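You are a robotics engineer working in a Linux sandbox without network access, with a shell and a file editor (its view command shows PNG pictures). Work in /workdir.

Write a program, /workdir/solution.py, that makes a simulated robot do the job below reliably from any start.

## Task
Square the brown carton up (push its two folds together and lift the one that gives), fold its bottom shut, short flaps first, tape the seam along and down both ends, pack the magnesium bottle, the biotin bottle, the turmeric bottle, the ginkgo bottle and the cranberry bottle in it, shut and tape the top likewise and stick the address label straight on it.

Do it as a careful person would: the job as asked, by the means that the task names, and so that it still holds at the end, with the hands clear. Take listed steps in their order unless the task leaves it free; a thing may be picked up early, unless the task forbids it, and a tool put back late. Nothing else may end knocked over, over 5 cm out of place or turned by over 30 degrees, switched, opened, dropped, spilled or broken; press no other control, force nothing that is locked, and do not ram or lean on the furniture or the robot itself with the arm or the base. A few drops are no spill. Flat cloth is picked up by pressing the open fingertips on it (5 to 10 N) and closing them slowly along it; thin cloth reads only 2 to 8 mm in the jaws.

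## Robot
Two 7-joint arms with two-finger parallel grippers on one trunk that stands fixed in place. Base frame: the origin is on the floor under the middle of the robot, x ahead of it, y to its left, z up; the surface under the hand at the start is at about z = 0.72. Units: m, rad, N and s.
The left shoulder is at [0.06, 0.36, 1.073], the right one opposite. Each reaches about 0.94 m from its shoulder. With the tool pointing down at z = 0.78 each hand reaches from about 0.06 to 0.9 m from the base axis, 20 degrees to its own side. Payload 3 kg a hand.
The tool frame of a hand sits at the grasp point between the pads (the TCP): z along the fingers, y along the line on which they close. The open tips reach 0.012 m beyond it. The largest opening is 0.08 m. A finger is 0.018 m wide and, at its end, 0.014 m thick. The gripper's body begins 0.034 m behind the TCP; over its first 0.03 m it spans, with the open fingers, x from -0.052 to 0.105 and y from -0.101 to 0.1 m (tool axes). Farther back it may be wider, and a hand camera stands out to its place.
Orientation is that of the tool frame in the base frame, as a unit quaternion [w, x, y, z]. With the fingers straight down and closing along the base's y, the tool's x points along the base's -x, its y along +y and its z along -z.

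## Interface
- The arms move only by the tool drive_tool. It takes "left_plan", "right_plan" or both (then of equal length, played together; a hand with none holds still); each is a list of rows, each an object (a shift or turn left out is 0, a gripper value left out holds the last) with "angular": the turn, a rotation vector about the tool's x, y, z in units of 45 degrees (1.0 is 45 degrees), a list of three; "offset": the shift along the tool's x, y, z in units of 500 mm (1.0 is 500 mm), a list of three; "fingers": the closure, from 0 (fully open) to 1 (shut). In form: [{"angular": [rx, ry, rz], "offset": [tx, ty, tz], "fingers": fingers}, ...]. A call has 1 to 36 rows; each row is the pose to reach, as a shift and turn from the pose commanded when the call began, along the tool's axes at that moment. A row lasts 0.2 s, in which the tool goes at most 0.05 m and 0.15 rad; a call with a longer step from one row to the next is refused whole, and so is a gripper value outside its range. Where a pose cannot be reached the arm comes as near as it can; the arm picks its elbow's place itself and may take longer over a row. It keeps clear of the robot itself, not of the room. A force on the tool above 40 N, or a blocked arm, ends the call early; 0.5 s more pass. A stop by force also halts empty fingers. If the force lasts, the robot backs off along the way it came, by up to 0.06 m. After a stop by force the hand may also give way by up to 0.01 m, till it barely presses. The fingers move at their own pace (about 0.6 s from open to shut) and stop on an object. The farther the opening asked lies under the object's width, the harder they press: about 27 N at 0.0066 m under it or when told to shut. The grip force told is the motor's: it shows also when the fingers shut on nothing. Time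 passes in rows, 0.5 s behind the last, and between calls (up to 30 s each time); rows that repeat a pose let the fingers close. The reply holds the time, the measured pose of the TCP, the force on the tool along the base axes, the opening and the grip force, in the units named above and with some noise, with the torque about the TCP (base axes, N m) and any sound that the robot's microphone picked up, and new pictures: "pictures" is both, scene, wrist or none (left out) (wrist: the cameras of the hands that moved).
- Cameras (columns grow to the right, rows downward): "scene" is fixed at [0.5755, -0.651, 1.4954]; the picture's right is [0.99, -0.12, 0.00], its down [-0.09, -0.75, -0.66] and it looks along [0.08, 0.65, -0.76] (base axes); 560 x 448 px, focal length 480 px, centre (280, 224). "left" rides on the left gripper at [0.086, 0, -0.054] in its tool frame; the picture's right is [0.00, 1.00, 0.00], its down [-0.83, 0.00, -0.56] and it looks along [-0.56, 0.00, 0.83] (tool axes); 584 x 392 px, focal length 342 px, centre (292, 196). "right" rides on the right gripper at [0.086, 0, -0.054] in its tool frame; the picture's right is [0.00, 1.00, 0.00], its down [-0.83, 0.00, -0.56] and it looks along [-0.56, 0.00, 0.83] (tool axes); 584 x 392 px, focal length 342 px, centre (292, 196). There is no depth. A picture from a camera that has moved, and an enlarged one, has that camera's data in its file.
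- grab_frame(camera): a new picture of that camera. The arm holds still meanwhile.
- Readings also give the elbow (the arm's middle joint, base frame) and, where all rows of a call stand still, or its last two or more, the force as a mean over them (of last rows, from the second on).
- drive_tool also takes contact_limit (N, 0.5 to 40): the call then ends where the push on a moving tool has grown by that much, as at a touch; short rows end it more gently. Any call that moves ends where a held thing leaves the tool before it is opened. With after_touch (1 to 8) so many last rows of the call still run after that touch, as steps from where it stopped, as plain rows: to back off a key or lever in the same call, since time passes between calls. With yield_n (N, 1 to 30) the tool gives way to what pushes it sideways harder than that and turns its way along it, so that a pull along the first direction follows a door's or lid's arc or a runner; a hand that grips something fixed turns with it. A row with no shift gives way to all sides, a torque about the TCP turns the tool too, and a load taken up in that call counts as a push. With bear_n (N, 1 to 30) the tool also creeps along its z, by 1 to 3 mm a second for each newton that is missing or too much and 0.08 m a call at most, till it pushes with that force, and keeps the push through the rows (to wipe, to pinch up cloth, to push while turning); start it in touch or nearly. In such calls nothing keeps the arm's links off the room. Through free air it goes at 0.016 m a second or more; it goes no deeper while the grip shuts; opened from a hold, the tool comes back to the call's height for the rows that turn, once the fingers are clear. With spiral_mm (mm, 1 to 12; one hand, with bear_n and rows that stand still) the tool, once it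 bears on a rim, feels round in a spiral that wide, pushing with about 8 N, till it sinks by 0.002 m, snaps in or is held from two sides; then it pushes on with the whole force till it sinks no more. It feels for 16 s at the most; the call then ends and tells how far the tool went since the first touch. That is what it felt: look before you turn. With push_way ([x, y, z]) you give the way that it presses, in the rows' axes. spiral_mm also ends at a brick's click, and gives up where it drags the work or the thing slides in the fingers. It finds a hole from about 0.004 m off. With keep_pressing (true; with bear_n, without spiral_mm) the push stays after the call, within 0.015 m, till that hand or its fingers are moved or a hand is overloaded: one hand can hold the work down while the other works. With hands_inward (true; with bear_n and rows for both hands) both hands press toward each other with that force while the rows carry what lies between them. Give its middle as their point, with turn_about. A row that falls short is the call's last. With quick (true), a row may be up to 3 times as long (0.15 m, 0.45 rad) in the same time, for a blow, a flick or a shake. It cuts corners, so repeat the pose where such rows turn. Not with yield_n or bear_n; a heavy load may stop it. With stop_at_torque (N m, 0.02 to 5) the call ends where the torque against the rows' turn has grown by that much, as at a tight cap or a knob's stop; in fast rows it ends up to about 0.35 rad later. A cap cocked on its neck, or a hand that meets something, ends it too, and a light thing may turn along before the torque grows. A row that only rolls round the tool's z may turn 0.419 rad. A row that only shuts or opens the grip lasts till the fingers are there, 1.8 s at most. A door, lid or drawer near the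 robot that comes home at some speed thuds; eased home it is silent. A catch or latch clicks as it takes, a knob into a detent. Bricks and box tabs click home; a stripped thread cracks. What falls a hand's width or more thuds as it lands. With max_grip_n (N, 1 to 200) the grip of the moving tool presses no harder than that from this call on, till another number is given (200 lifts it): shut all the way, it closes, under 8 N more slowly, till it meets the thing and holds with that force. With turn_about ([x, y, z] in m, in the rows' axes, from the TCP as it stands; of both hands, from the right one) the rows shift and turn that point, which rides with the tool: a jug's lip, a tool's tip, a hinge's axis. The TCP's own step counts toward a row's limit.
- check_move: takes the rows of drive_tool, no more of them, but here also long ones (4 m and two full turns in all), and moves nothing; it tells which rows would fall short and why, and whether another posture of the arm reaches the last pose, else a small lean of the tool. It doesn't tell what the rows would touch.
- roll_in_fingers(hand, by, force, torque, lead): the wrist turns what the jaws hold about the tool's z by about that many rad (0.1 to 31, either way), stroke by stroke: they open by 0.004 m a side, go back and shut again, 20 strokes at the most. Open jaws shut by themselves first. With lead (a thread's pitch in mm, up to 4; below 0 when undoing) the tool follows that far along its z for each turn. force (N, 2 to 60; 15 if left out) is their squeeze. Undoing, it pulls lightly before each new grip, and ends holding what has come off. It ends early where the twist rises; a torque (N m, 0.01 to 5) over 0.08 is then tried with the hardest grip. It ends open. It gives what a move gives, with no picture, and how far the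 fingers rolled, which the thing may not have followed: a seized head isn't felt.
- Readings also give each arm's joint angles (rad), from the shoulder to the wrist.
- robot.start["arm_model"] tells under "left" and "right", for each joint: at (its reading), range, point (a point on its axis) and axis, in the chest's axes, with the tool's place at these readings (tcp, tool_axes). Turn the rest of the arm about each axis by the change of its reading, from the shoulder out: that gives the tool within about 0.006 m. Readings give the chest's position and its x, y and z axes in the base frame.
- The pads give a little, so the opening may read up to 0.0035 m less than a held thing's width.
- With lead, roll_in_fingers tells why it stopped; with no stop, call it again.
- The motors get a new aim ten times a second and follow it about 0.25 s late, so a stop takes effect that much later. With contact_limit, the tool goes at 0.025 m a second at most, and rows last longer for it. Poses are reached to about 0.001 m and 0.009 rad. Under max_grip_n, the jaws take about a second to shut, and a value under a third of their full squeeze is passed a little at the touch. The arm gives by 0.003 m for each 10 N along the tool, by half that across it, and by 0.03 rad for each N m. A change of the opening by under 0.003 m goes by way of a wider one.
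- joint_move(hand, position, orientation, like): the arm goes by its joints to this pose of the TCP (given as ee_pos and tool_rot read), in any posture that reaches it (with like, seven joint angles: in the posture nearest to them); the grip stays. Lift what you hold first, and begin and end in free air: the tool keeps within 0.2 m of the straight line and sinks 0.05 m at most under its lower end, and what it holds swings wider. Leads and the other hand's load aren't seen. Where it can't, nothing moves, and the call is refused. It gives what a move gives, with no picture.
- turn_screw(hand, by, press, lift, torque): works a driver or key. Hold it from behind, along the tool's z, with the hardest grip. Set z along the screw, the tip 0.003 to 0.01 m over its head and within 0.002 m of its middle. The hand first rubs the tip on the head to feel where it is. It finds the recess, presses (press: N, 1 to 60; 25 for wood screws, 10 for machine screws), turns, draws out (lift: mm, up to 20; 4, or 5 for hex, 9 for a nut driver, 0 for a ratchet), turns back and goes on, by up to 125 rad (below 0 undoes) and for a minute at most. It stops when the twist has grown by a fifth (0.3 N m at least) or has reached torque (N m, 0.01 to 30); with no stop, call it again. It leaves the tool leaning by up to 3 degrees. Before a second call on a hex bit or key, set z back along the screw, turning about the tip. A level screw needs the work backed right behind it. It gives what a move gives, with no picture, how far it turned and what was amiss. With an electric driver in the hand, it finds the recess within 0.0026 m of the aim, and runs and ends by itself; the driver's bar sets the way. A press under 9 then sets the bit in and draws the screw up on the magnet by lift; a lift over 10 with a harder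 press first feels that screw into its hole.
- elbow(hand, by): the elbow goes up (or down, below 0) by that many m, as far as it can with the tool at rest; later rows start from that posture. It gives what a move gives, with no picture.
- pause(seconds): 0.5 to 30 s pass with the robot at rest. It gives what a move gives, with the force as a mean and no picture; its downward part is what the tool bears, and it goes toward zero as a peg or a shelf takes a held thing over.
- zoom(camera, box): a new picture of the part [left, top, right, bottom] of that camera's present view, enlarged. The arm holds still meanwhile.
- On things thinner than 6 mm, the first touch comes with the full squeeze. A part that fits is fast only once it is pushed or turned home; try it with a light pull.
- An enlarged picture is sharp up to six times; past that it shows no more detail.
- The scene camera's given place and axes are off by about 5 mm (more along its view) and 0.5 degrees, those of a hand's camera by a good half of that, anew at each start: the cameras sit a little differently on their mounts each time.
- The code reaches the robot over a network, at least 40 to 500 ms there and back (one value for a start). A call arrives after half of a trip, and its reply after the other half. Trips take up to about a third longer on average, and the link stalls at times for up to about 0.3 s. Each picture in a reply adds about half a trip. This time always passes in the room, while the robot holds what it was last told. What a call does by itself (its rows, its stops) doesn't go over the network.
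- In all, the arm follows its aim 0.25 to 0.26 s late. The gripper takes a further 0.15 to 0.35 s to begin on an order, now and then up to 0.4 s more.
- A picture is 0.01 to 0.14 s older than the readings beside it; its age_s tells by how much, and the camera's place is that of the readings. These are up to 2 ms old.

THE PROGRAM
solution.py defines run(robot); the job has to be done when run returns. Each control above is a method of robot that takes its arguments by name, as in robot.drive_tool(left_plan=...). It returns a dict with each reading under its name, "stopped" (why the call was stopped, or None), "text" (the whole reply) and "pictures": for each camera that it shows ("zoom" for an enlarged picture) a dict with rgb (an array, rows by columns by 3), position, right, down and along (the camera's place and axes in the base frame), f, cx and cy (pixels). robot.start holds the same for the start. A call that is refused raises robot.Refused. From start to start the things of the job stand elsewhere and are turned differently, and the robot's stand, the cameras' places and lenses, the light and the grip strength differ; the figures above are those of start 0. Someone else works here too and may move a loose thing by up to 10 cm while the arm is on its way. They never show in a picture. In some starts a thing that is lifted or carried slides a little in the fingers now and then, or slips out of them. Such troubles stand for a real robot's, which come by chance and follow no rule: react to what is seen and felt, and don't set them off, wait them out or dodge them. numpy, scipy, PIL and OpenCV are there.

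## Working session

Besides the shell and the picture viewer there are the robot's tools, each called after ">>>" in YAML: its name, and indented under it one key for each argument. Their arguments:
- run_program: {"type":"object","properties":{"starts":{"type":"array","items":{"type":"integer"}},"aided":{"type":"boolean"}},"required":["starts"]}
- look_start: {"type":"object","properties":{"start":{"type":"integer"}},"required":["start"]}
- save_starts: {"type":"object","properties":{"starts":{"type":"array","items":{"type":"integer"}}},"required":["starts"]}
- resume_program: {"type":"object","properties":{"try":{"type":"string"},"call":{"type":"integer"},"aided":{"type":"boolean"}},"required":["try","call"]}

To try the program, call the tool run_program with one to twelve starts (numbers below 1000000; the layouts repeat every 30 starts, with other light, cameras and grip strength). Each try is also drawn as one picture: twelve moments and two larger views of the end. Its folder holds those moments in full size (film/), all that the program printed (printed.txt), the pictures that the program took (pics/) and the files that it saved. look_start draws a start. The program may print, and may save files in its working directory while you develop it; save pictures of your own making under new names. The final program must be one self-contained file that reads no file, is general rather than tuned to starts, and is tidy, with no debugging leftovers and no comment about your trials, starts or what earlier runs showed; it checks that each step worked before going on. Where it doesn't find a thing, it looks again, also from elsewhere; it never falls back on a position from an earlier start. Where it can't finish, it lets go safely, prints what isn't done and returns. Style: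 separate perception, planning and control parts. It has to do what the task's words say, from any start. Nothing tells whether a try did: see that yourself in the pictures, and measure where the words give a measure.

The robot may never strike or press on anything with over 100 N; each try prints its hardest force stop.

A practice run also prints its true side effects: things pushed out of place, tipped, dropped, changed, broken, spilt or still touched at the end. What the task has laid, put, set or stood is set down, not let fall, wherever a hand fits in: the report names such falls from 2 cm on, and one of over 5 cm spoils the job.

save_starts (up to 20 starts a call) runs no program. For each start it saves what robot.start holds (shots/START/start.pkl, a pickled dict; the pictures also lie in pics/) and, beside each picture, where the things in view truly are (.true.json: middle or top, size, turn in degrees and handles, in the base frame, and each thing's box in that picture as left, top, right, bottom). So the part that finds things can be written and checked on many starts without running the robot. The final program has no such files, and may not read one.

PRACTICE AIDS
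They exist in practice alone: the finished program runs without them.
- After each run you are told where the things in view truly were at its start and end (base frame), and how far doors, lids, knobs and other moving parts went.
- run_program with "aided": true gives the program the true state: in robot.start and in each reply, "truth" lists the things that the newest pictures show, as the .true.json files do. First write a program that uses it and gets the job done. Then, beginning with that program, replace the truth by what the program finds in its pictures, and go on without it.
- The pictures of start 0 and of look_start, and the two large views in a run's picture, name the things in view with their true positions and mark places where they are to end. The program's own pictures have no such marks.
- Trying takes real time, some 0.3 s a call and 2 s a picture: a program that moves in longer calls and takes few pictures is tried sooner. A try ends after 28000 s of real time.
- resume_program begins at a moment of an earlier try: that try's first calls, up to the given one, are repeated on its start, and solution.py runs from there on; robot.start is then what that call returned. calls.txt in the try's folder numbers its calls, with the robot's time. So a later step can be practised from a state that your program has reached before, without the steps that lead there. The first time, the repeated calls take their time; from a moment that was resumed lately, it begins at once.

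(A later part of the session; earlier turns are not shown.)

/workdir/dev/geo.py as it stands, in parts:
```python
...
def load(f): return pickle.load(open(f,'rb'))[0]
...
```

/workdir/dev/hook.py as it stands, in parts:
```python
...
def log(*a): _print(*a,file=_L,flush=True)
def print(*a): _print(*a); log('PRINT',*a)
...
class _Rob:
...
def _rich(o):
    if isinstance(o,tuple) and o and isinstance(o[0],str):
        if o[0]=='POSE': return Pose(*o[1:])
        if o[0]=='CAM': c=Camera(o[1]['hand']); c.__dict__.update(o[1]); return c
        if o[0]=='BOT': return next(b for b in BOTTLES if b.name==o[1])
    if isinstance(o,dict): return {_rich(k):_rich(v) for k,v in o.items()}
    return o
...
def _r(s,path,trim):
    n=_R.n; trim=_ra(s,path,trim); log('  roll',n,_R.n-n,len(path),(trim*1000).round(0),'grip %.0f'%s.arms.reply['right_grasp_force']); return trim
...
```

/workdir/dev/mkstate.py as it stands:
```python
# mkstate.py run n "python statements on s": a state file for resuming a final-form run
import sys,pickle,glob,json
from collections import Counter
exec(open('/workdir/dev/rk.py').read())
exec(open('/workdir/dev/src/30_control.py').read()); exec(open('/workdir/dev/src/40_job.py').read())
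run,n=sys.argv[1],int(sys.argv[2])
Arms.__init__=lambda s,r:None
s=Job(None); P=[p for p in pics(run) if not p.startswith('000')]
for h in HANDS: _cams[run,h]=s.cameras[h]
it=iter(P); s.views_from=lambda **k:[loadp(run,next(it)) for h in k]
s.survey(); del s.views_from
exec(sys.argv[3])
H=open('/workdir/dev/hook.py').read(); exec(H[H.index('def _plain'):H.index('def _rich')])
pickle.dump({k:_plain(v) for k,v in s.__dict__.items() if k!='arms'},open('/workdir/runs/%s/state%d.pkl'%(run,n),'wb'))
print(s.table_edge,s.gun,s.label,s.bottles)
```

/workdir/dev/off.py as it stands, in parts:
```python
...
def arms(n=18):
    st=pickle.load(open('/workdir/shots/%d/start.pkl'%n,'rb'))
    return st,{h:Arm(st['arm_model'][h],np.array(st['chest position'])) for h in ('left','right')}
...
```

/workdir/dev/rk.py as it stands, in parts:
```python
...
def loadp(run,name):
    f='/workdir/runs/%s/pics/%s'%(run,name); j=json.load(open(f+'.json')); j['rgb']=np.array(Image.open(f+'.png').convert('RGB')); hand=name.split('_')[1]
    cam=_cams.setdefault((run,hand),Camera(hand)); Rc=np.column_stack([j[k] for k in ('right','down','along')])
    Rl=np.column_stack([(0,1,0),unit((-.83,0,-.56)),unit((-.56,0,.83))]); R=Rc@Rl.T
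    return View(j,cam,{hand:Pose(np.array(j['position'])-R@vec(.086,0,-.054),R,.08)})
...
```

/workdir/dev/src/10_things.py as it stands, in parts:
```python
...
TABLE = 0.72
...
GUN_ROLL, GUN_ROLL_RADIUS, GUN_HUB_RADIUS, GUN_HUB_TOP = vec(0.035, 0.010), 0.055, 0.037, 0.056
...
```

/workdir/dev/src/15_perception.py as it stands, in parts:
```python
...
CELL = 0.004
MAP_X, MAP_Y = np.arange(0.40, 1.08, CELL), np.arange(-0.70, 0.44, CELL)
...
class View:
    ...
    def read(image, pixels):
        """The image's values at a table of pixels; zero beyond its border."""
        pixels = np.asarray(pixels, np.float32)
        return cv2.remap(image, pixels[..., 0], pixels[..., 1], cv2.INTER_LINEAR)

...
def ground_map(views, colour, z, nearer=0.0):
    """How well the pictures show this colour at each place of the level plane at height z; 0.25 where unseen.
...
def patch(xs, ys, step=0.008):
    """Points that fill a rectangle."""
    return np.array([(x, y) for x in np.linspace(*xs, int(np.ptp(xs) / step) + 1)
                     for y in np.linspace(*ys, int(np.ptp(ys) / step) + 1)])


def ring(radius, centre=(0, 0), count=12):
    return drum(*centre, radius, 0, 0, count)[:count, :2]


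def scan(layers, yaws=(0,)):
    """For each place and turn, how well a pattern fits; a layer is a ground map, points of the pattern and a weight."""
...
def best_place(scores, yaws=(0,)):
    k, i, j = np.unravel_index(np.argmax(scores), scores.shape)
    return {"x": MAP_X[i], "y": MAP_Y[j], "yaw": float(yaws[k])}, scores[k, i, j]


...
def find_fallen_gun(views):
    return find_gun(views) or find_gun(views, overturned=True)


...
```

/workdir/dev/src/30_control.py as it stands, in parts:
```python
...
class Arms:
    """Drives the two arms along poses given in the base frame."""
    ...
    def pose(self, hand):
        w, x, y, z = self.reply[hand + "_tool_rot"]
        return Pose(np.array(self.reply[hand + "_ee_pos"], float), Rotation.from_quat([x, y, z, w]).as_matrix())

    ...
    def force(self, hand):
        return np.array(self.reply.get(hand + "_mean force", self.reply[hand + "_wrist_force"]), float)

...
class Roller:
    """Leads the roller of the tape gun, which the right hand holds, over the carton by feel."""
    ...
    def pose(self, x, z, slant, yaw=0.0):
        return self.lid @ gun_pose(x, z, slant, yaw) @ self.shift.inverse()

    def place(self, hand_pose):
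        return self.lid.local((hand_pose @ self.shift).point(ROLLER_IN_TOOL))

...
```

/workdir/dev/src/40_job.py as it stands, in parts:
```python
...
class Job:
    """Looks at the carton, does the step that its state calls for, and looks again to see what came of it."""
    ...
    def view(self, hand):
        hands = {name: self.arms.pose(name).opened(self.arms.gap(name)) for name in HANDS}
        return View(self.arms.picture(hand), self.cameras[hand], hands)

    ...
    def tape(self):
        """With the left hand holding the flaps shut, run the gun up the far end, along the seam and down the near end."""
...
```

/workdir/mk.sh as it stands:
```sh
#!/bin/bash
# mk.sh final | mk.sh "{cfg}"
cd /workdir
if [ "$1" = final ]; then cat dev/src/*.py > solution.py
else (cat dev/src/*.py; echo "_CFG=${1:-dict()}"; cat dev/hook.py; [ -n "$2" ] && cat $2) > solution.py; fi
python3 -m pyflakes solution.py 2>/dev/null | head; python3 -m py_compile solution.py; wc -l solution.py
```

```bash
cd /workdir; sed -n '90,200p' dev/hook.py; cat dev/x_tape.py; cat dev/ed.py; sed -n 25,235p dev/src/15_perception.py
```

```text
        s.last=held; s.fuse=None
        if held:
            kind='gun' if held=='gun' else 'bottle'; p,top,most=_CFG.get(kind,(0,0,0))
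            if (kind=='bottle' or _J.carton['stance'] in _CFG.get('gunat',(UPRIGHT,))) and s.made[kind]<most and s.rng.random()<p: s.fuse=int(s.rng.integers(*top)); s.made[kind]+=1
    if s.fuse is not None and h in rows:
        if s.fuse<len(rows[h]) and not opt:
            k=max(s.fuse,1); s.fuse=None; R=rows[h][:k+2]; R=R[:k]+[p.opened(.08) for p in R[k:] or R[-1:]]
            _dr(s,{h:R},opt); log('INJECT',_R.n,held if held=='gun' else held.name,s.aim[h].p); _dr(s,{h:[s.aim[h].moved(.03*Z)]},{}); _dr(s,{h:[s.aim[h].opened(0)]},{}); raise Trouble('injected')
        s.fuse-=len(rows[h])
    return _dr(s,rows,opt)
Arms._drive=_d
_run=run
def run(robot):
    global _R,_T0
    _R=_Rob(robot); _T0=_time.time()
    if _CFG.get('state'):
        def sv(s):
            s.__dict__.update(_rich(_pk.load(open(_CFG['state'],'rb')))); s.tries=Counter(); _R.n=_CFG.get('n',int(_CFG['state'].split('state')[-1][:-4])); exec(_CFG.get('pre',''),{**globals(),'s':s})
        Job.survey=sv
    try: _run(_R)
    except SystemError: log('STOPPED by dev')
    except Exception: log(_tb.format_exc()[-1500:]); raise
    log('END t=%.0f calls %d wall %.0f'%(_R.t,_R.n,_time.time()-_T0))

def run(robot):
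    global _R
    _R=_Rob(robot); s=Job(_R); s.__dict__.update(_rich(_pk.load(open('/workdir/runs/067_start9/state156.pkl','rb')))); arms=s.arms; _R.n=176
    s.carton.update(x=0.658,y=-0.122,yaw=1.0,left=90,right=90); lid=lid_frame(s.carton); x0=tape_path()[0][0].x
    arms.move(right=[lid@gun_pose(x0+0.03,-0.048,0),lid@gun_pose(x0+0.03,0.08,0),(lid@gun_pose(x0+0.01,0.08,0)).moved(-0.16*Y)])
    find_gun_seat(s.view('right'),arms.pose('right'))
    s.put_gun({**s.gun,'x':s.gun['x']+0.0})
    s.tape(); log(s.sealed)
import re
def sub(f,a,b,n=1):
    f='/workdir/dev/src/'+f; s=open(f).read(); assert s.count(a)>=1,(f,a[:60]); 
    if n==1: assert s.count(a)==1,('multi',a[:60])
    open(f,'w').write(s.replace(a,b))
def redef(f,name,text):
    """replace a top-level function or a method"""
    f='/workdir/dev/src/'+f; s=open(f).read()
    m=list(re.finditer(r'^( *)def %s\(.*?(?=^\1(def |class |@|# -|[A-Z_]+(, [A-Z_]+)* = )|^(def |class )|\Z)'%name,s,re.S|re.M)); assert len(m)==1,(name,len(m)); m=m[0]
    old=m.group(0); tail=old[len(old.rstrip('\n')):]
    open(f,'w').write(s[:m.start()]+(text.strip('\n')+tail if text else '')+s[m.end():])
B,T,P,L,C,J='00_base.py','10_things.py','15_perception.py','20_planning.py','30_control.py','40_job.py'


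class Camera:
    """What has been learnt about a hand camera: the table's grey in it, and how it sits on its mount."""
    MOUNT = {"tx": .003, "ty": .003, "tz": .003, "rx": .3, "ry": .3, "rz": .3}

    def __init__(self, hand):
        self.hand = hand
        self.grey = None
        self.mount = {hand + name: 0.0 for name in self.MOUNT}

    def offset(self, trial):
        values = [trial.get(name, value) for name, value in self.mount.items()]
        return Pose(vec(*values[:3]), Rotation.from_rotvec(values[3:], degrees=True).as_matrix())


class View:
    """A picture with its camera's place; what the grippers hide is left out."""

    def __init__(self, picture, camera, hands):
        self.camera = camera
        self.told = Pose(np.array(picture["position"]), np.column_stack([picture[k] for k in ("right", "down", "along")]))
        self.focal, self.centre = picture["f"], vec(picture["cx"], picture["cy"]) - 0.5
        self.rgb = picture["rgb"].astype(np.float32)
        self.size = self.rgb.shape[:2]
        self.log = np.log(cv2.GaussianBlur(self.rgb, (0, 0), 0.8) + 4)
        self.maps = {}
        parts = [part for hand, pose in hands.items() for part in hand_shape(pose)[hand == camera.hand:]]
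        self.clear = 1.0 - self.silhouette(parts)
        if camera.grey is None:
            camera.grey = self._table_grey()

    def _table_grey(self):
        pixels = self.log[self.clear > 0][::7]
        pixels = pixels[pixels[:, 1] > np.percentile(pixels[:, 1], 35)]
        tint = np.zeros(2)
        for reach in (0.25, 0.12, 0.06):
            chroma = -np.diff(pixels, axis=1)
            near = np.linalg.norm(chroma - tint, axis=1) < reach
            tint = np.median(chroma[near], axis=0)
        return np.median(pixels[near, 1]) + vec(tint[0], 0, -tint[1])

    def colour(self, name):
        if name not in self.maps:
            r, g, b = np.moveaxis(self.log - self.camera.grey, 2, 0)
            self.maps[name] = COLOURS[name](r - g, g - b, (r + g + b) / 3).astype(np.float32)
        return self.maps[name]

    def project(self, points, trial=None):
        local = (self.told @ self.camera.offset(trial or {})).local(points)
        return self.centre + self.focal * local[..., :2] / np.maximum(local[..., 2:], 0.005)

    def silhouette(self, shape, shrink=1):
        mask = np.zeros((self.size[0] // shrink, self.size[1] // shrink), np.uint8)
        pixels = ((self.project(np.vstack(shape)) + 0.5) / shrink - 0.5) * 16
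        for corners in np.split(pixels.astype(np.int32), np.cumsum([len(solid) for solid in shape])[:-1]):
            cv2.fillConvexPoly(mask, cv2.convexHull(corners), 1, cv2.LINE_8, 4)
        return mask.astype(np.float32)

    @staticmethod
    def read(image, pixels):
        """The image's values at a table of pixels; zero beyond its border."""
        pixels = np.asarray(pixels, np.float32)
        return cv2.remap(image, pixels[..., 0], pixels[..., 1], cv2.INTER_LINEAR)

    def outline(self, shape, spacing=4):
        """Points on the shape's silhouette, as weights of its corners, and the outward normals there."""
        corners = self.project(np.vstack(shape))
        weights, normals, first = [], [], 0
        for solid in shape:
            hull = first + cv2.convexHull(corners[first:first + len(solid)].astype(np.float32), returnPoints=False)[:, 0]
            first += len(solid)
            for i, j in zip(hull, np.roll(hull, -1)):
                edge = corners[j] - corners[i]
                count = min(int(np.linalg.norm(edge) / spacing + 0.7), 200)
                for t in (np.arange(count) + 0.5) / max(count, 1):
                    weights.append(np.zeros(len(corners)))
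                    weights[-1][[i, j]] = 1 - t, t
                    normals.append(unit((edge[1], -edge[0])))
        weights, normals = np.reshape(weights, (-1, len(corners))), np.reshape(normals, (-1, 2))
        if not len(weights):
            return weights, normals
        probes = (weights @ corners)[:, None] + normals[:, None] * vec(-5, 1.5, 5)[:, None]
        keep = (self.read(self.clear, probes).min(1) > 0.99) & (self.read(self.silhouette(shape), probes)[:, 1:].max(1) < 0.6)
        return weights[keep], normals[keep]

    def edges(self, pixels, normals, colour, reach):
        """How far along each normal the thing's edge lies, and whether one was found."""
        def profile(image, offsets):
            return self.read(image, pixels[:, None] + normals[:, None] * offsets[..., None])

        offsets = np.arange(-reach - 3, reach + 4.0)
        values = profile(self.colour(colour), offsets)[..., None] if colour else 2.5 * profile(self.log, offsets)
        inside = (values[:, :-6] + values[:, 1:-5] + values[:, 2:-4]) / 3
        outside = (values[:, 4:-2] + values[:, 5:-1] + values[:, 6:]) / 3
        contrast = (inside - outside)[..., 0] if colour else np.linalg.norm(inside - outside, axis=2)
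        best = np.argmax(contrast * (1 - 0.5 * (offsets[3:-3] / reach) ** 2), axis=1)
        rough = offsets[3:-3][best]
        rgb = profile(self.rgb, rough[:, None] + np.arange(-2.75, 3, 0.5))
        inner, outer = rgb[:, :2].mean(1, keepdims=True), rgb[:, -2:].mean(1, keepdims=True)
        share = ((rgb - outer) * (inner - outer)).sum(2) / (((inner - outer) ** 2).sum(2) + 1e-6)
        return rough - 3 + 0.5 * np.clip(share, 0, 1).sum(1), contrast[np.arange(len(best)), best] > 0.35


def fit(shape_of, guess, spread, views, colour, reaches=(10, 6, 4, 3, 3)):
    """Adjust the numbers named in spread, which tells how unsure each is, till the outline lies on the edges seen.

    Gives the state and the share of its outline that the pictures bear out.
    """
    names, sigma = list(spread), vec(*spread.values())
    state, support = dict(guess), 0.0
    for reach in reaches:
        shape = shape_of(state)
        trials = [state] + [{**state, name: state[name] + 0.01 * spread[name]} for name in names]
        corners = [np.vstack(shape_of(trial)) for trial in trials]
        normal, pull = np.eye(len(names)), vec(*(guess[name] - state[name] for name in names)) / sigma
        seen = agreed = 0
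        for view in views:
            weights, normals = view.outline(shape)
            if not len(weights):
                continue
            pixels = np.array([view.project(weights @ points, trial) for points, trial in zip(corners, trials)])
            misfit, found = view.edges(pixels[0], normals, colour, reach)
            slope = ((pixels[1:] - pixels[0]) * normals).sum(2) / 0.01
            trust = 0.25 * found / (1 + (misfit / (0.35 * reach)) ** 2) ** 2
            normal += (slope * trust) @ slope.T
            pull += (slope * trust) @ misfit
            seen += len(weights)
            agreed += np.sum(found & (np.abs(misfit) < 2))
        for name, change in zip(names, np.linalg.solve(normal, pull) * sigma):
            state[name] += change
        support = agreed / max(seen, 20)
    return state, support


def climb(shape_of, guess, steps, views, colour):
    """Adjust the numbers named in steps, coarsely, till the silhouette covers most of the colour and little else."""
    gains = [cv2.resize((view.colour(colour) - 0.5) * view.clear, None, fx=0.25, fy=0.25, interpolation=cv2.INTER_AREA)
             for view in views]

    def score(state):
        shape = shape_of(state)
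        return (sum(np.sum(view.silhouette(shape, 4) * gain) for view, gain in zip(views, gains))
                - 3 * sum(abs(state[name] - guess[name]) / step for name, step in steps.items()))

    state, best = guess, score(guess)
    for scale in (1, 0.5, 0.25):
        for _ in range(12):
            trials = [{**state, name: state[name] + k * scale * step} for name, step in steps.items() for k in (-2, -1, 1, 2)]
            scores = [score(trial) for trial in trials]
            if max(scores) <= best:
                break
            state, best = trials[int(np.argmax(scores))], max(scores)
    return state


def ground_map(views, colour, z, nearer=0.0):
    """How well the pictures show this colour at each place of the level plane at height z; 0.25 where unseen.

    With nearer, each place is looked at so much closer to the camera, on the face of what may stand there.
    """
    places = MAP + z * Z
    total, count = 0.0025, 0.01
    for view in views:
        toward = (view.told.p - places) * (X + Y)
        pixels = view.project(places + nearer * toward / (np.linalg.norm(toward, axis=2, keepdims=True) + 1e-6))
        total = total + view.read(view.colour(colour) * view.clear, pixels)
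        count = count + view.read(view.clear, pixels)
    return total / count


def patch(xs, ys, step=0.008):
    """Points that fill a rectangle."""
    return np.array([(x, y) for x in np.linspace(*xs, int(np.ptp(xs) / step) + 1)
                     for y in np.linspace(*ys, int(np.ptp(ys) / step) + 1)])


def ring(radius, centre=(0, 0), count=12):
    return drum(*centre, radius, 0, 0, count)[:count, :2]


def scan(layers, yaws=(0,)):
    """For each place and turn, how well a pattern fits; a layer is a ground map, points of the pattern and a weight."""
    margin = int(0.32 / CELL)
    scores = np.zeros((len(yaws), len(MAP_X), len(MAP_Y)), np.float32)
    for ground, points, weight in layers:
        padded = np.pad(ground.astype(np.float32), margin) * weight / len(points)
        for score, yaw in zip(scores, yaws):
            for i, j in np.rint(points @ turn(Z, yaw)[:2, :2].T / CELL).astype(int) + margin:
                score += padded[i:i + len(MAP_X), j:j + len(MAP_Y)]
    return scores


def best_place(scores, yaws=(0,)):
    k, i, j = np.unravel_index(np.argmax(scores), scores.shape)
    return {"x": MAP_X[i], "y": MAP_Y[j], "yaw": float(yaws[k])}, scores[k, i, j]


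def peaks(scores, yaws, count):
    """The best places that lie well apart."""
    places = []
    for _ in range(count):
        places.append(best_place(scores, yaws)[0])
        scores = scores * (np.hypot(MAP_X[:, None] - places[-1]["x"], MAP_Y - places[-1]["y"]) > 0.027)
    return places


PLACE = {"x": 0.02, "y": 0.02, "yaw": 5.0}


def find_flat_carton(views):
```

```bash
cd /workdir; python3 dev/mkstate.py 092_start210 407 "s.bottles={}; s.packed={b.name:p for b,p in zip(BOTTLES,PLACES_INSIDE)}; s.sealed={'bottom'}
c=new_carton(UPRIGHT,s.table_edge+0.083,-0.125,0.0,left=-90.,right=-90.)
s.carton=c; print(s.recognise([loadp(run,n) for n in ('430_left','431_right')],[c]),s.carton)"
cat > /tmp/x210.py <<'E'
_d0=Arms._drive
def _d1(s,rows,opt):
    r=_d0(s,rows,opt)
    if _J.in_hand['right'] and _R.n>425 and _R.n%3==0:
        p=s.robot._r.grab_frame(camera='scene')['pictures']['scene']; _Im.fromarray(p['rgb'].astype(np.uint8)).save('s%03d.png'%_R.n)
    return r
Arms._drive=_d1
_fo=Roller.follow
def _f(s,path,trim):
    _mv=s.arms.move
    def mv(**k):
        r=_mv(**k); log(_R.n,'roller',(1000*s.place(s.arms.pose('right'))).round(1),'F',((s.arms.force('right')-s.weight)@s.lid.R).round(1),'L',s.arms.pose('left').p,s.arms.force('left').round(1)); return r
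    s.arms.move=mv
    try: return _fo(s,path,trim)
    finally: del s.arms.move
Roller.follow=_f
def run(robot):
    global _R,_T0
    _R=_Rob(robot); _T0=_time.time(); s=Job(_R); s.__dict__.update(_rich(_pk.load(open('/workdir/runs/092_start210/state407.pkl','rb')))); _R.n=407
    try: s.tape()
    except Trouble as t: log('TROUBLE',t); s.view('right'); s.view('left')
E
./mk.sh "dict()" /tmp/x210.py
```

```text
True {'stance': 'upright', 'x': np.float64(0.6332854134307552), 'y': np.float64(-0.11999559355535451), 'yaw': np.float64(-1.1870691587972555), 'corner': np.float64(92.34537157801483), 'right': np.float64(-84.64952008406028), 'far': np.float64(-1.0709657913266875), 'left': np.float64(-85.04358148080767), 'near': np.float64(-1.76325281119618)}
0.5460000000000002 {'x': np.float64(0.7967598195658563), 'y': np.float64(-0.4200964367497383), 'yaw': np.float64(5.222821498075379), 'overturned': False} {'x': np.float64(0.8943500856708319), 'y': np.float64(0.22576634629017156), 'yaw': np.float64(2.498252807377734), 'z': 0.7949999999999999} {}
2548 solution.py
```

>>> resume_program:
  try: "092_start210"
  call: 407

```text
start 210: the program ran to its end; ended at 829 s after 115 calls; force stops 0; side effects: none; picture: runs/093_start210/film.png
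truly, at the start (base frame, m): brown carton middle [0.662, -0.082, 0.722], turned -72.0 degrees; magnesium bottle middle [0.618, 0.085, 0.764], turned -71.0 degrees; brown carton inside top [0.615, -0.097, 0.798], turned -72.0 degrees; biotin bottle middle [0.648, 0.242, 0.758], turned -137.0 degrees; turmeric bottle middle [0.72, 0.125, 0.763], turned -72.0 degrees; ginkgo bottle middle [0.73, 0.2, 0.761], turned -108.0 degrees; cranberry bottle middle [0.831, 0.089, 0.762], turned -123.0 degrees; address label middle [0.89, 0.228, 0.795], turned -87.0 degrees; brown carton back bottom flap middle [0.619, -0.253, 0.731], turned to 0.0 degrees (shut 90.0, open 0.0); brown carton right bottom flap middle [0.632, -0.281, 0.724], turned to -0.0 degrees (shut 90.0, open 0.0); brown carton back wall middle [0.709, -0.224, 0.731], turned to 178.0 degrees (shut 90.0, open 0.0); brown carton front bottom flap middle [0.573, -0.111, 0.722], turned to 0.0 degrees (shut 90.0, open 0.0); brown carton left bottom flap middle [0.567, -0.081, 0.728], turned to 0.0 degrees (shut 90.0, open 0.0); brown carton right wall middle [0.718, -0.253, 0.724], turned to 2.0 degrees (shut 90.0, open 0.0); brown carton left wall middle [0.653, -0.053, 0.728], turned to 2.0 degrees (shut 90.0, open 0.0); brown carton back top flap middle [0.798, -0.195, 0.731], turned to 0.0 degrees (shut 90.0, open 0.0)
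truly, at the end (base frame, m): brown carton middle [0.628, -0.04, 0.777], turned 0.0 degrees; address label middle [0.89, 0.228, 0.795], turned -87.0 degrees; brown carton right top flap middle [0.7, -0.118, 0.829], turned to 90.0 degrees (shut 90.0, open 0.0); brown carton right wall middle [0.739, -0.117, 0.777], turned to 87.7 degrees (shut 90.0, open 0.0); brown carton back top flap middle [0.635, -0.156, 0.833], turned to 90.1 degrees (shut 90.0, open 0.0); brown carton front top flap middle [0.629, -0.079, 0.833], turned to 90.3 degrees (shut 90.0, open 0.0); brown carton left top flap middle [0.563, -0.116, 0.829], turned to 90.0 degrees (shut 90.0, open 0.0); brown carton back wall middle [0.635, -0.194, 0.777], turned to 92.3 degrees (shut 90.0, open 0.0); leaflet middle [1.008, -0.089, 0.853], turned -86.0 degrees; brown carton left wall middle [0.525, -0.118, 0.777], turned to 87.7 degrees (shut 90.0, open 0.0); brown carton front bottom flap middle [0.629, -0.079, 0.722], turned to 90.0 degrees (shut 90.0, open 0.0); red tape gun middle [0.793, -0.419, 0.749], turned 5.0 degrees; label feeder middle [0.916, 0.229, 0.757], turned -87.0 degrees
truly, parts that move: brown carton back bottom flap turns from 90 (shut) to 0 (open) degrees: 0 at the start, -1.5 to 90.3 on the way, 90 at the end; brown carton right bottom flap turns from 90 (shut) to 0 (open) degrees: -0 at the start, -0 to 92.4 on the way, 89.7 at the end; brown carton back wall turns from 90 (shut) to 0 (open) degrees: 178 at the start, 45 to 178 on the way, 92.3 at the end; brown carton front bottom flap turns from 90 (shut) to 0 (open) degrees: 0 at the start, -1.9 to 90.3 on the way, 90 at the end; brown carton left bottom flap turns from 90 (shut) to 0 (open) degrees: 0 at the start, 0 to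 91.3 on the way, 89.7 at the end; brown carton right wall turns from 90 (shut) to 0 (open) degrees: 2 at the start, 2 to 135 on the way, 87.7 at the end; brown carton left wall turns from 90 (shut) to 0 (open) degrees: 2 at the start, 2 to 135 on the way, 87.7 at the end; brown carton back top flap turns from 90 (shut) to 0 (open) degrees: 0 at the start, -164.1 to 90.7 on the way, 90.1 at the end
```

```bash
cd /workdir; cp dev/final_091.py solution.py; cut -c1-170 runs/093_start210/log.txt | head -70; cut -c1-100 runs/093_start210/trace.txt | sed -n 14,75p | awk '{print $1,$2,$4}' | tr '\n' ';'
```

```text
  see 411 upright x=0.634 y=-0.119 yaw=-0 corner=93 right=89 far=88 left=90 near=88 sup 0.98  
  find_gun 414 red tape gun x=0.802 y=-0.417 yaw=6 overturned=False 
  seat 422 2.5 
  seat 425 3.9 
429 roller [120.9  -0.1 -47.8] F [ 3.  -0.2 -0.1] L [ 0.589 -0.122  0.849] [-3.8  2.6 18.7]
430 roller [119.3  -0.  -47.1] F [3.8 0.  0.6] L [ 0.589 -0.122  0.849] [-4.5  2.  19.8]
431 roller [117.3   0.3 -47.4] F [ 3.3 -1.  -0.7] L [ 0.589 -0.122  0.849] [-2.8  3.  19.6]
432 roller [114.9   0.2 -47. ] F [ 2.4 -0.3  0.3] L [ 0.589 -0.122  0.849] [-3.5  2.8 20.1]
433 roller [114.3  -0.3 -47.2] F [ 3.1 -0.6  0.4] L [ 0.589 -0.122  0.849] [-3.8  2.2 20. ]
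434 roller [112.7  -0.5 -47.3] F [ 4.4  0.2 -0.5] L [ 0.589 -0.122  0.849] [-4.   1.8 19. ]
435 roller [110.9  -0.3 -47.4] F [ 4.1 -0.2 -0.9] L [ 0.589 -0.122  0.849] [-4.1  2.8 19.4]
436 roller [109.9  -0.4 -47.4] F [ 3.3 -0.7 -0.6] L [ 0.589 -0.122  0.849] [-4.   2.8 19. ]
437 roller [108.1  -0.5 -47.7] F [ 5.4 -0.5 -0.1] L [ 0.589 -0.122  0.849] [-3.3  2.4 19.8]
438 roller [107.3  -0.2 -39.5] F [ 3.9  0.2 -0.2] L [ 0.589 -0.122  0.849] [-3.   2.3 19. ]
439 roller [107.1  -0.3 -39.6] F [ 4.8 -0.8  0.2] L [ 0.589 -0.122  0.849] [-3.3  2.8 20.5]
440 roller [106.3  -0.6 -29.2] F [ 4.6 -0.7  0.2] L [ 0.589 -0.122  0.849] [-3.7  2.3 19.4]
441 roller [106.2  -0.5 -29.2] F [ 4.4 -0.3  0.2] L [ 0.589 -0.122  0.849] [-4.3  2.9 18.9]
442 roller [104.8  -0.2 -28.9] F [ 5.1 -0.8  0.5] L [ 0.589 -0.122  0.849] [-2.5  2.8 19.5]
443 roller [103.7   0.4 -19.9] F [5.2 0.2 0.2] L [ 0.589 -0.122  0.849] [-3.   2.4 19.4]
444 roller [103.9   0.3 -10.5] F [ 4.7  0.3 -0.6] L [ 0.589 -0.122  0.849] [-3.8  1.8 19.5]
445 roller [103.4   0.3 -10.2] F [ 5.1 -0.2  0.5] L [ 0.589 -0.122  0.849] [-4.3  3.2 19.3]
  roll 428 17 6 [-17.   0.   1.] grip 22
446 roller [118.5   0.2  -3.6] F [ 1.4 -0.9  0.1] L [ 0.589 -0.122  0.849] [-3.3  3.5 19. ]
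447 roller [118.    0.6   1.5] F [ 2.1 -0.6  1.1] L [ 0.589 -0.122  0.849] [-3.7  2.3 19.3]
448 roller [115.4   0.8   4.2] F [ 2.6 -0.3  0.1] L [ 0.589 -0.122  0.849] [-3.7  2.  19.6]
449 roller [111.1   1.2   9.7] F [ 1.3 -1.   4.8] L [ 0.589 -0.122  0.849] [-2.4  1.5 18.6]
450 roller [104.5   0.8  11.4] F [0.8 0.1 5.4] L [ 0.589 -0.122  0.849] [-3.3  2.7 19.6]
451 roller [95.6  0.7 11.2] F [ 0.2 -0.2  7.8] L [ 0.589 -0.122  0.849] [-3.2  1.9 19.8]
452 roller [87.6  0.8 11.4] F [ 0.7 -0.6  6. ] L [ 0.589 -0.122  0.849] [-2.8  2.9 18.6]
453 roller [72.8  1.2 11.3] F [-0.2  0.4  4.8] L [ 0.589 -0.123  0.849] [-1.9  2.4 18.9]
454 roller [58.   1.  11.1] F [ 0.5 -1.2  5.4] L [ 0.589 -0.123  0.849] [-2.3  2.  18.4]
455 roller [43.4  1.3 11.2] F [ 1.  -0.4  7.4] L [ 0.589 -0.123  0.849] [-3.7  2.3 19.6]
  roll 445 10 10 [-0.  0. -1.] grip 22
459 roller [42.2  1.3 11.9] F [-0.1 -0.1  0.2] L [ 0.635 -0.052  0.847] [-2.8  1.9 21.4]
460 roller [41.6  1.5 11.4] F [-0.1 -0.3  3.6] L [ 0.635 -0.052  0.847] [-1.2  1.1 21.8]
461 roller [41.5  1.4 11.2] F [ 1.5 -0.2  8.8] L [ 0.635 -0.052  0.847] [-3.   2.2 21.1]
462 roller [24.1  1.8 11.6] F [0.7 0.5 8.6] L [ 0.635 -0.052  0.847] [-2.   1.7 18.4]
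463 roller [ 7.5  1.3 11.9] F [0.7 0.9 7.8] L [ 0.635 -0.052  0.847] [-3.2  2.  21.4]
464 roller [-9.5  1.6 12.2] F [ 1.1 -0.6  8.8] L [ 0.635 -0.052  0.847] [-1.7  1.9 20.9]
465 roller [-27.9   1.8  12.1] F [0.5 0.3 7.6] L [ 0.635 -0.052  0.847] [-3.   1.2 21.5]
466 roller [-45.6   1.2  11.6] F [-0.2 -0.1  5.6] L [ 0.635 -0.052  0.847] [-1.3  1.4 18. ]
467 roller [-64.2   0.9  11.5] F [-1.2  0.7  6.4] L [ 0.635 -0.052  0.847] [-2.3  1.8 20. ]
468 roller [-82.6   2.4  10.8] F [-0.5  0.8  5.1] L [ 0.635 -0.052  0.847] [-1.7  1.9 19.3]
469 roller [-101.1    1.8   10.5] F [ 0.6 -0.8  5.1] L [ 0.635 -0.052  0.847] [-2.8  2.5 20.3]
470 roller [-114.9    1.7   15.5] F [ 0.2 -0.3  0.1] L [ 0.636 -0.052  0.847] [-0.9  1.  17.9]
471 roller [-122.6    1.5   10.9] F [-0.2 -0.4 -0.1] L [ 0.636 -0.052  0.847] [-3.3  1.6 20. ]
472 roller [-128.2    1.4    2.6] F [ 0.3  0.5 -0.2] L [ 0.636 -0.052  0.847] [-2.2  1.8 19.9]
473 roller [-130.     1.7  -11.1] F [ 1.3 -1.3  0. ] L [ 0.636 -0.052  0.847] [-3.   2.5 19.4]
474 roller [-121.3    2.   -10.6] F [-0.7  0.  -0.9] L [ 0.636 -0.052  0.847] [-1.4  2.8 19.1]
475 roller [-121.     2.8  -12.4] F [-3.8 -1.3  1.1] L [ 0.636 -0.052  0.847] [-0.9  0.9 19.6]
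476 roller [-120.7    3.   -12.1] F [-4.  -0.3  0.1] L [ 0.636 -0.052  0.847] [-2.   1.8 19.6]
477 roller [-119.9    2.4  -12.4] F [-5.5 -1.4  1.4] L [ 0.636 -0.052  0.847] [-2.2  2.6 19.9]
478 roller [-120.     2.2  -17. ] F [-5.3 -1.2  1.7] L [ 0.636 -0.052  0.847] [-1.5  2.3 18.8]
479 roller [-120.     2.7  -24.5] F [-3.4 -0.5  0.2] L [ 0.636 -0.052  0.847] [-1.3  1.8 19.8]
480 roller [-119.3    2.9  -24.9] F [-5.6 -0.3  1.6] L [ 0.636 -0.052  0.847] [-1.8  0.8 18.7]
481 roller [-118.8    2.9  -32.1] F [-5.4 -0.5  0.8] L [ 0.636 -0.052  0.847] [-2.2  2.2 20.1]
482 roller [-118.6    2.5  -41.9] F [-3.6 -0.5  1.6] L [ 0.636 -0.052  0.847] [-2.4  2.7 18.7]
483 roller [-118.3    2.8  -43.4] F [-6.1 -1.   0.7] L [ 0.636 -0.052  0.847] [-1.9  1.9 18.8]
  TEXT 484 follow:1450 heard: snap, rip
484 roller [-118.     2.8  -52.3] F [-5.5 -0.6  0.6] L [ 0.636 -0.052  0.847] [-2.   0.7 20.1]
  roll 458 26 19 [ 6.  0. -5.] grip 22
  TEXT 486 tear_off:1464 heard: snap
  see 500 upright x=0.635 y=-0.119 yaw=1 corner=91 right=86 far=88 left=90 near=88 sup 0.80  
424 729 hang_gun:2034;426 731 hang_gun:2039;427 732 meet_wall:1437;428 734 meet_wall:1439;429 735 follow:1450;430 736 follow:1450;431 737 follow:1450;432 737 follow:1450;433 738 follow:1450;434 739 follow:1450;435 740 follow:1450;436 741 follow:1450;437 742 follow:1450;438 742 follow:1450;439 744 follow:1450;440 744 follow:1450;441 745 follow:1450;442 746 follow:1450;443 747 follow:1450;444 748 follow:1450;445 749 follow:1450;446 750 follow:1450;447 751 follow:1450;448 752 follow:1450;449 753 follow:1450;450 753 follow:1450;451 754 follow:1450;452 755 follow:1450;453 756 follow:1450;454 758 follow:1450;455 758 follow:1450;456 764 tape:2019;457 765 tape:2019;458 767 tape:2019;459 768 follow:1450;460 769 follow:1450;461 770 follow:1450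;462 772 follow:1450;463 774 follow:1450;464 775 follow:1450;465 777 follow:1450;466 779 follow:1450;467 781 follow:1450;468 782 follow:1450;469 784 follow:1450;470 785 follow:1450;471 786 follow:1450;472 787 follow:1450;473 789 follow:1450;474 790 follow:1450;475 791 follow:1450;476 791 follow:1450;477 792 follow:1450;478 793 follow:1450;479 794 follow:1450;480 795 follow:1450;481 796 follow:1450;482 797 follow:1450;483 797 follow:1450;484 799 follow:1450;485 800 tear_off:1463;486 802 tear_off:1464;
```

```bash
cd /workdir; sed -n 8,24p dev/src/15_perception.py; sed -n '/^def find_bottle/,/^def area_inside/p' dev/src/15_perception.py; cat > /tmp/t215.py <<'E'
exec(open('/workdir/dev/rk.py').read())
def propped(views):
    roll, handle = ground_map(views, "orange", TABLE + 0.06), ground_map(views, "red", TABLE + 0.035)
    yaws = np.arange(-180, 180, 5)
    disc = np.vstack([ring(0.025, (GUN_ROLL[0], 0), 6), ring(0.045, (GUN_ROLL[0], 0))])
    bar = patch((-0.15, -0.055), (0, 0))
    beside=np.vstack([bar+(0,0.025),bar-(0,0.025),patch((-0.18,-0.17),(0,0))])
    return best_place(scan([(roll, disc, 0.4), (handle, bar, 0.6),(handle,beside,-0.3)], yaws), yaws),roll,handle
ims=[]
for run,prs in (('092_start215',[('466','468'),('471','473'),('475','477'),('479','481')]),('092_start217',[('209','211'),('213','215'),('230','232'),('234','236'),('243','245')])):
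    loadp(run,'003_right')
    for pr in prs:
        v=[loadp(run,n+'_right') for n in pr]
        r,a,b=propped(v); print(run,pr,r,find_fallen_gun(v))
        ims.append(np.dstack([b,a,0*a])*255)
Image.fromarray(np.vstack([np.hstack(ims[:4]),np.hstack(ims[4:8])]).astype(np.uint8)).save('/tmp/a.png'); print(MAP_X[[0,-1]],MAP_Y[[0,-1]],CELL)
E
python3 /tmp/t215.py; ls runs/092_start191/pics | grep png | sed -n 30,70p | tr '\n' ' '; cat runs/092_start191/printed.txt | head -3
```

```text
def ramp(value, zero, one):
    return np.clip((value - zero) / (one - zero), 0, 1)


# How well a pixel fits a colour, from log(red/green), log(green/blue) and log brightness against the table.
COLOURS = {
    "card": lambda a, b, v: ramp(a + b, .15, .33) * ramp(a + b, 1.35, 1.05) * ramp(b - .5 * a, -.02, .06) * ramp(a, 0, .06),
    "orange": lambda a, b, v: ramp(a + b, .2, .7) * ramp(b - .5 * a, -.02, .06) * ramp(a, 0, .06),
    "red": lambda a, b, v: ramp(a - 1.3 * np.abs(b), .1, .35),
    "green": lambda a, b, v: ramp(-a, .05, .18) * ramp(b, 0, .12),
    "blue": lambda a, b, v: ramp(-a - b, .12, .3) * ramp(-b, .06, .15),
    "pink": lambda a, b, v: ramp(a, .06, .18) * ramp(-b, .01, .08) * ramp(a, .8, .55),
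    "grey": lambda a, b, v: ramp(np.hypot(a, b), .18, .1),
    "pale": lambda a, b, v: ramp(np.hypot(a, b), .18, .1) * ramp(v, -1.2, .3),
    "white": lambda a, b, v: ramp(np.hypot(a, b), .3, .18) * ramp(v, -.1, .3),
    "black": lambda a, b, v: ramp(np.hypot(a, b), .22, .12) * ramp(v, -.5, -.9),
}
def find_bottle(views, bottle, floors, near=None):
    """Colours tell where the bottle may stand or lie; a closer comparison tells at which of these places it does.

    For each height on which it may rest, floors gives that part of the map. Places close to near count for more.
    """
    yaws, shifts = np.arange(-180, 180, 10), patch((-0.014, 0.014), (-0.014, 0.014), 0.002) @ np.eye(2, 3)
    trials, found = [near] * bool(near and "stance" in near), []
    for floor, part in floors.items():
        standing = peaks(part * standing_hopes(views, bottle, floor), (0,), 5)
        lying = peaks(part * lying_hopes(views, bottle, floor, yaws), yaws, 3)
        trials += [standing_at(place["x"], place["y"], floor) for place in standing]
        trials += [{**place, "yaw": wrap(place["yaw"] + turned), "stance": LYING, "floor": floor}
                   for place in lying for turned in (-15, 0, 15, 165, 180, 195)]
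    for trial in trials:
        scores = likeness(bottle, trial, views, shifts)
        dx, dy, _ = shifts[np.argmax(scores)]
        weight = 1.4 if trial is near else ramp(distance(trial, near), 0.9, 0.12) if near else 1.0
        found.append((weight * scores.max(), scores.max(), {**trial, "x": trial["x"] + dx, "y": trial["y"] + dy}))
    _, score, place = max(found, key=lambda entry: entry[0])
    spread = {"x": 0.005, "y": 0.005, **({"yaw": 8.0} if place["stance"] == LYING else {})}
    place, support = fit(bottle.shape, place, spread, views, None, (4, 3))
    return place if score > 0.3 and support > 0.4 else None


def area_inside(views, carton, known):
092_start215 ('466', '468') ({'x': np.float64(0.9320000000000005), 'y': np.float64(-0.21599999999999953), 'yaw': -65.0}, np.float32(0.7635126)) None
092_start215 ('471', '473') ({'x': np.float64(0.9560000000000005), 'y': np.float64(-0.21599999999999953), 'yaw': -50.0}, np.float32(0.7482885)) None
092_start215 ('475', '477') ({'x': np.float64(0.9560000000000005), 'y': np.float64(-0.1919999999999995), 'yaw': -50.0}, np.float32(0.7741657)) None
092_start215 ('479', '481') ({'x': np.float64(0.9200000000000005), 'y': np.float64(-0.21599999999999953), 'yaw': -70.0}, np.float32(0.7378907)) None
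092_start217 ('209', '211') ({'x': np.float64(0.7520000000000003), 'y': np.float64(0.09200000000000075), 'yaw': -140.0}, np.float32(0.6215504)) None
092_start217 ('213', '215') ({'x': np.float64(0.7480000000000003), 'y': np.float64(0.08800000000000074), 'yaw': -140.0}, np.float32(0.6210399)) None
092_start217 ('230', '232') ({'x': np.float64(0.7520000000000003), 'y': np.float64(0.09600000000000075), 'yaw': -140.0}, np.float32(0.6379231)) None
092_start217 ('234', '236') ({'x': np.float64(0.7560000000000003), 'y': np.float64(0.09200000000000075), 'yaw': -140.0}, np.float32(0.6209558)) None
092_start217 ('243', '245') ({'x': np.float64(0.4920000000000001), 'y': np.float64(0.07200000000000073), 'yaw': 90.0}, np.float32(0.5064054)) None
[0.4   1.076] [-0.7    0.436] 0.004
195_right.png 211_left.png 212_right.png 220_right.png 223_right.png 232_right.png 235_right.png 303_left.png 304_right.png 311_left.png 312_right.png 329_left.png 330_right.png 345_left.png 346_right.png 358_left.png 359_right.png 371_left.png 372_right.png 384_left.png 385_right.png 396_left.png 397_right.png 409_left.png 410_right.png 427_left.png 428_right.png 440_left.png 441_right.png 452_left.png 453_right.png 465_left.png 466_right.png Trying again: stopped in row 31 (left hand): the force on the tool passed its limit at 48 N (the readings are from after the stop); the commanded pose is now the measured one
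Trying again: stopped in row 20 (left hand): the force on the tool passed its limit at 49 N (the readings are from after the stop); the commanded pose is now the measured one
Trying again: stopped in row 19 (left hand): the force on the tool passed its limit at 45 N (the readings are from after the stop); the commanded pose is now the measured one
```

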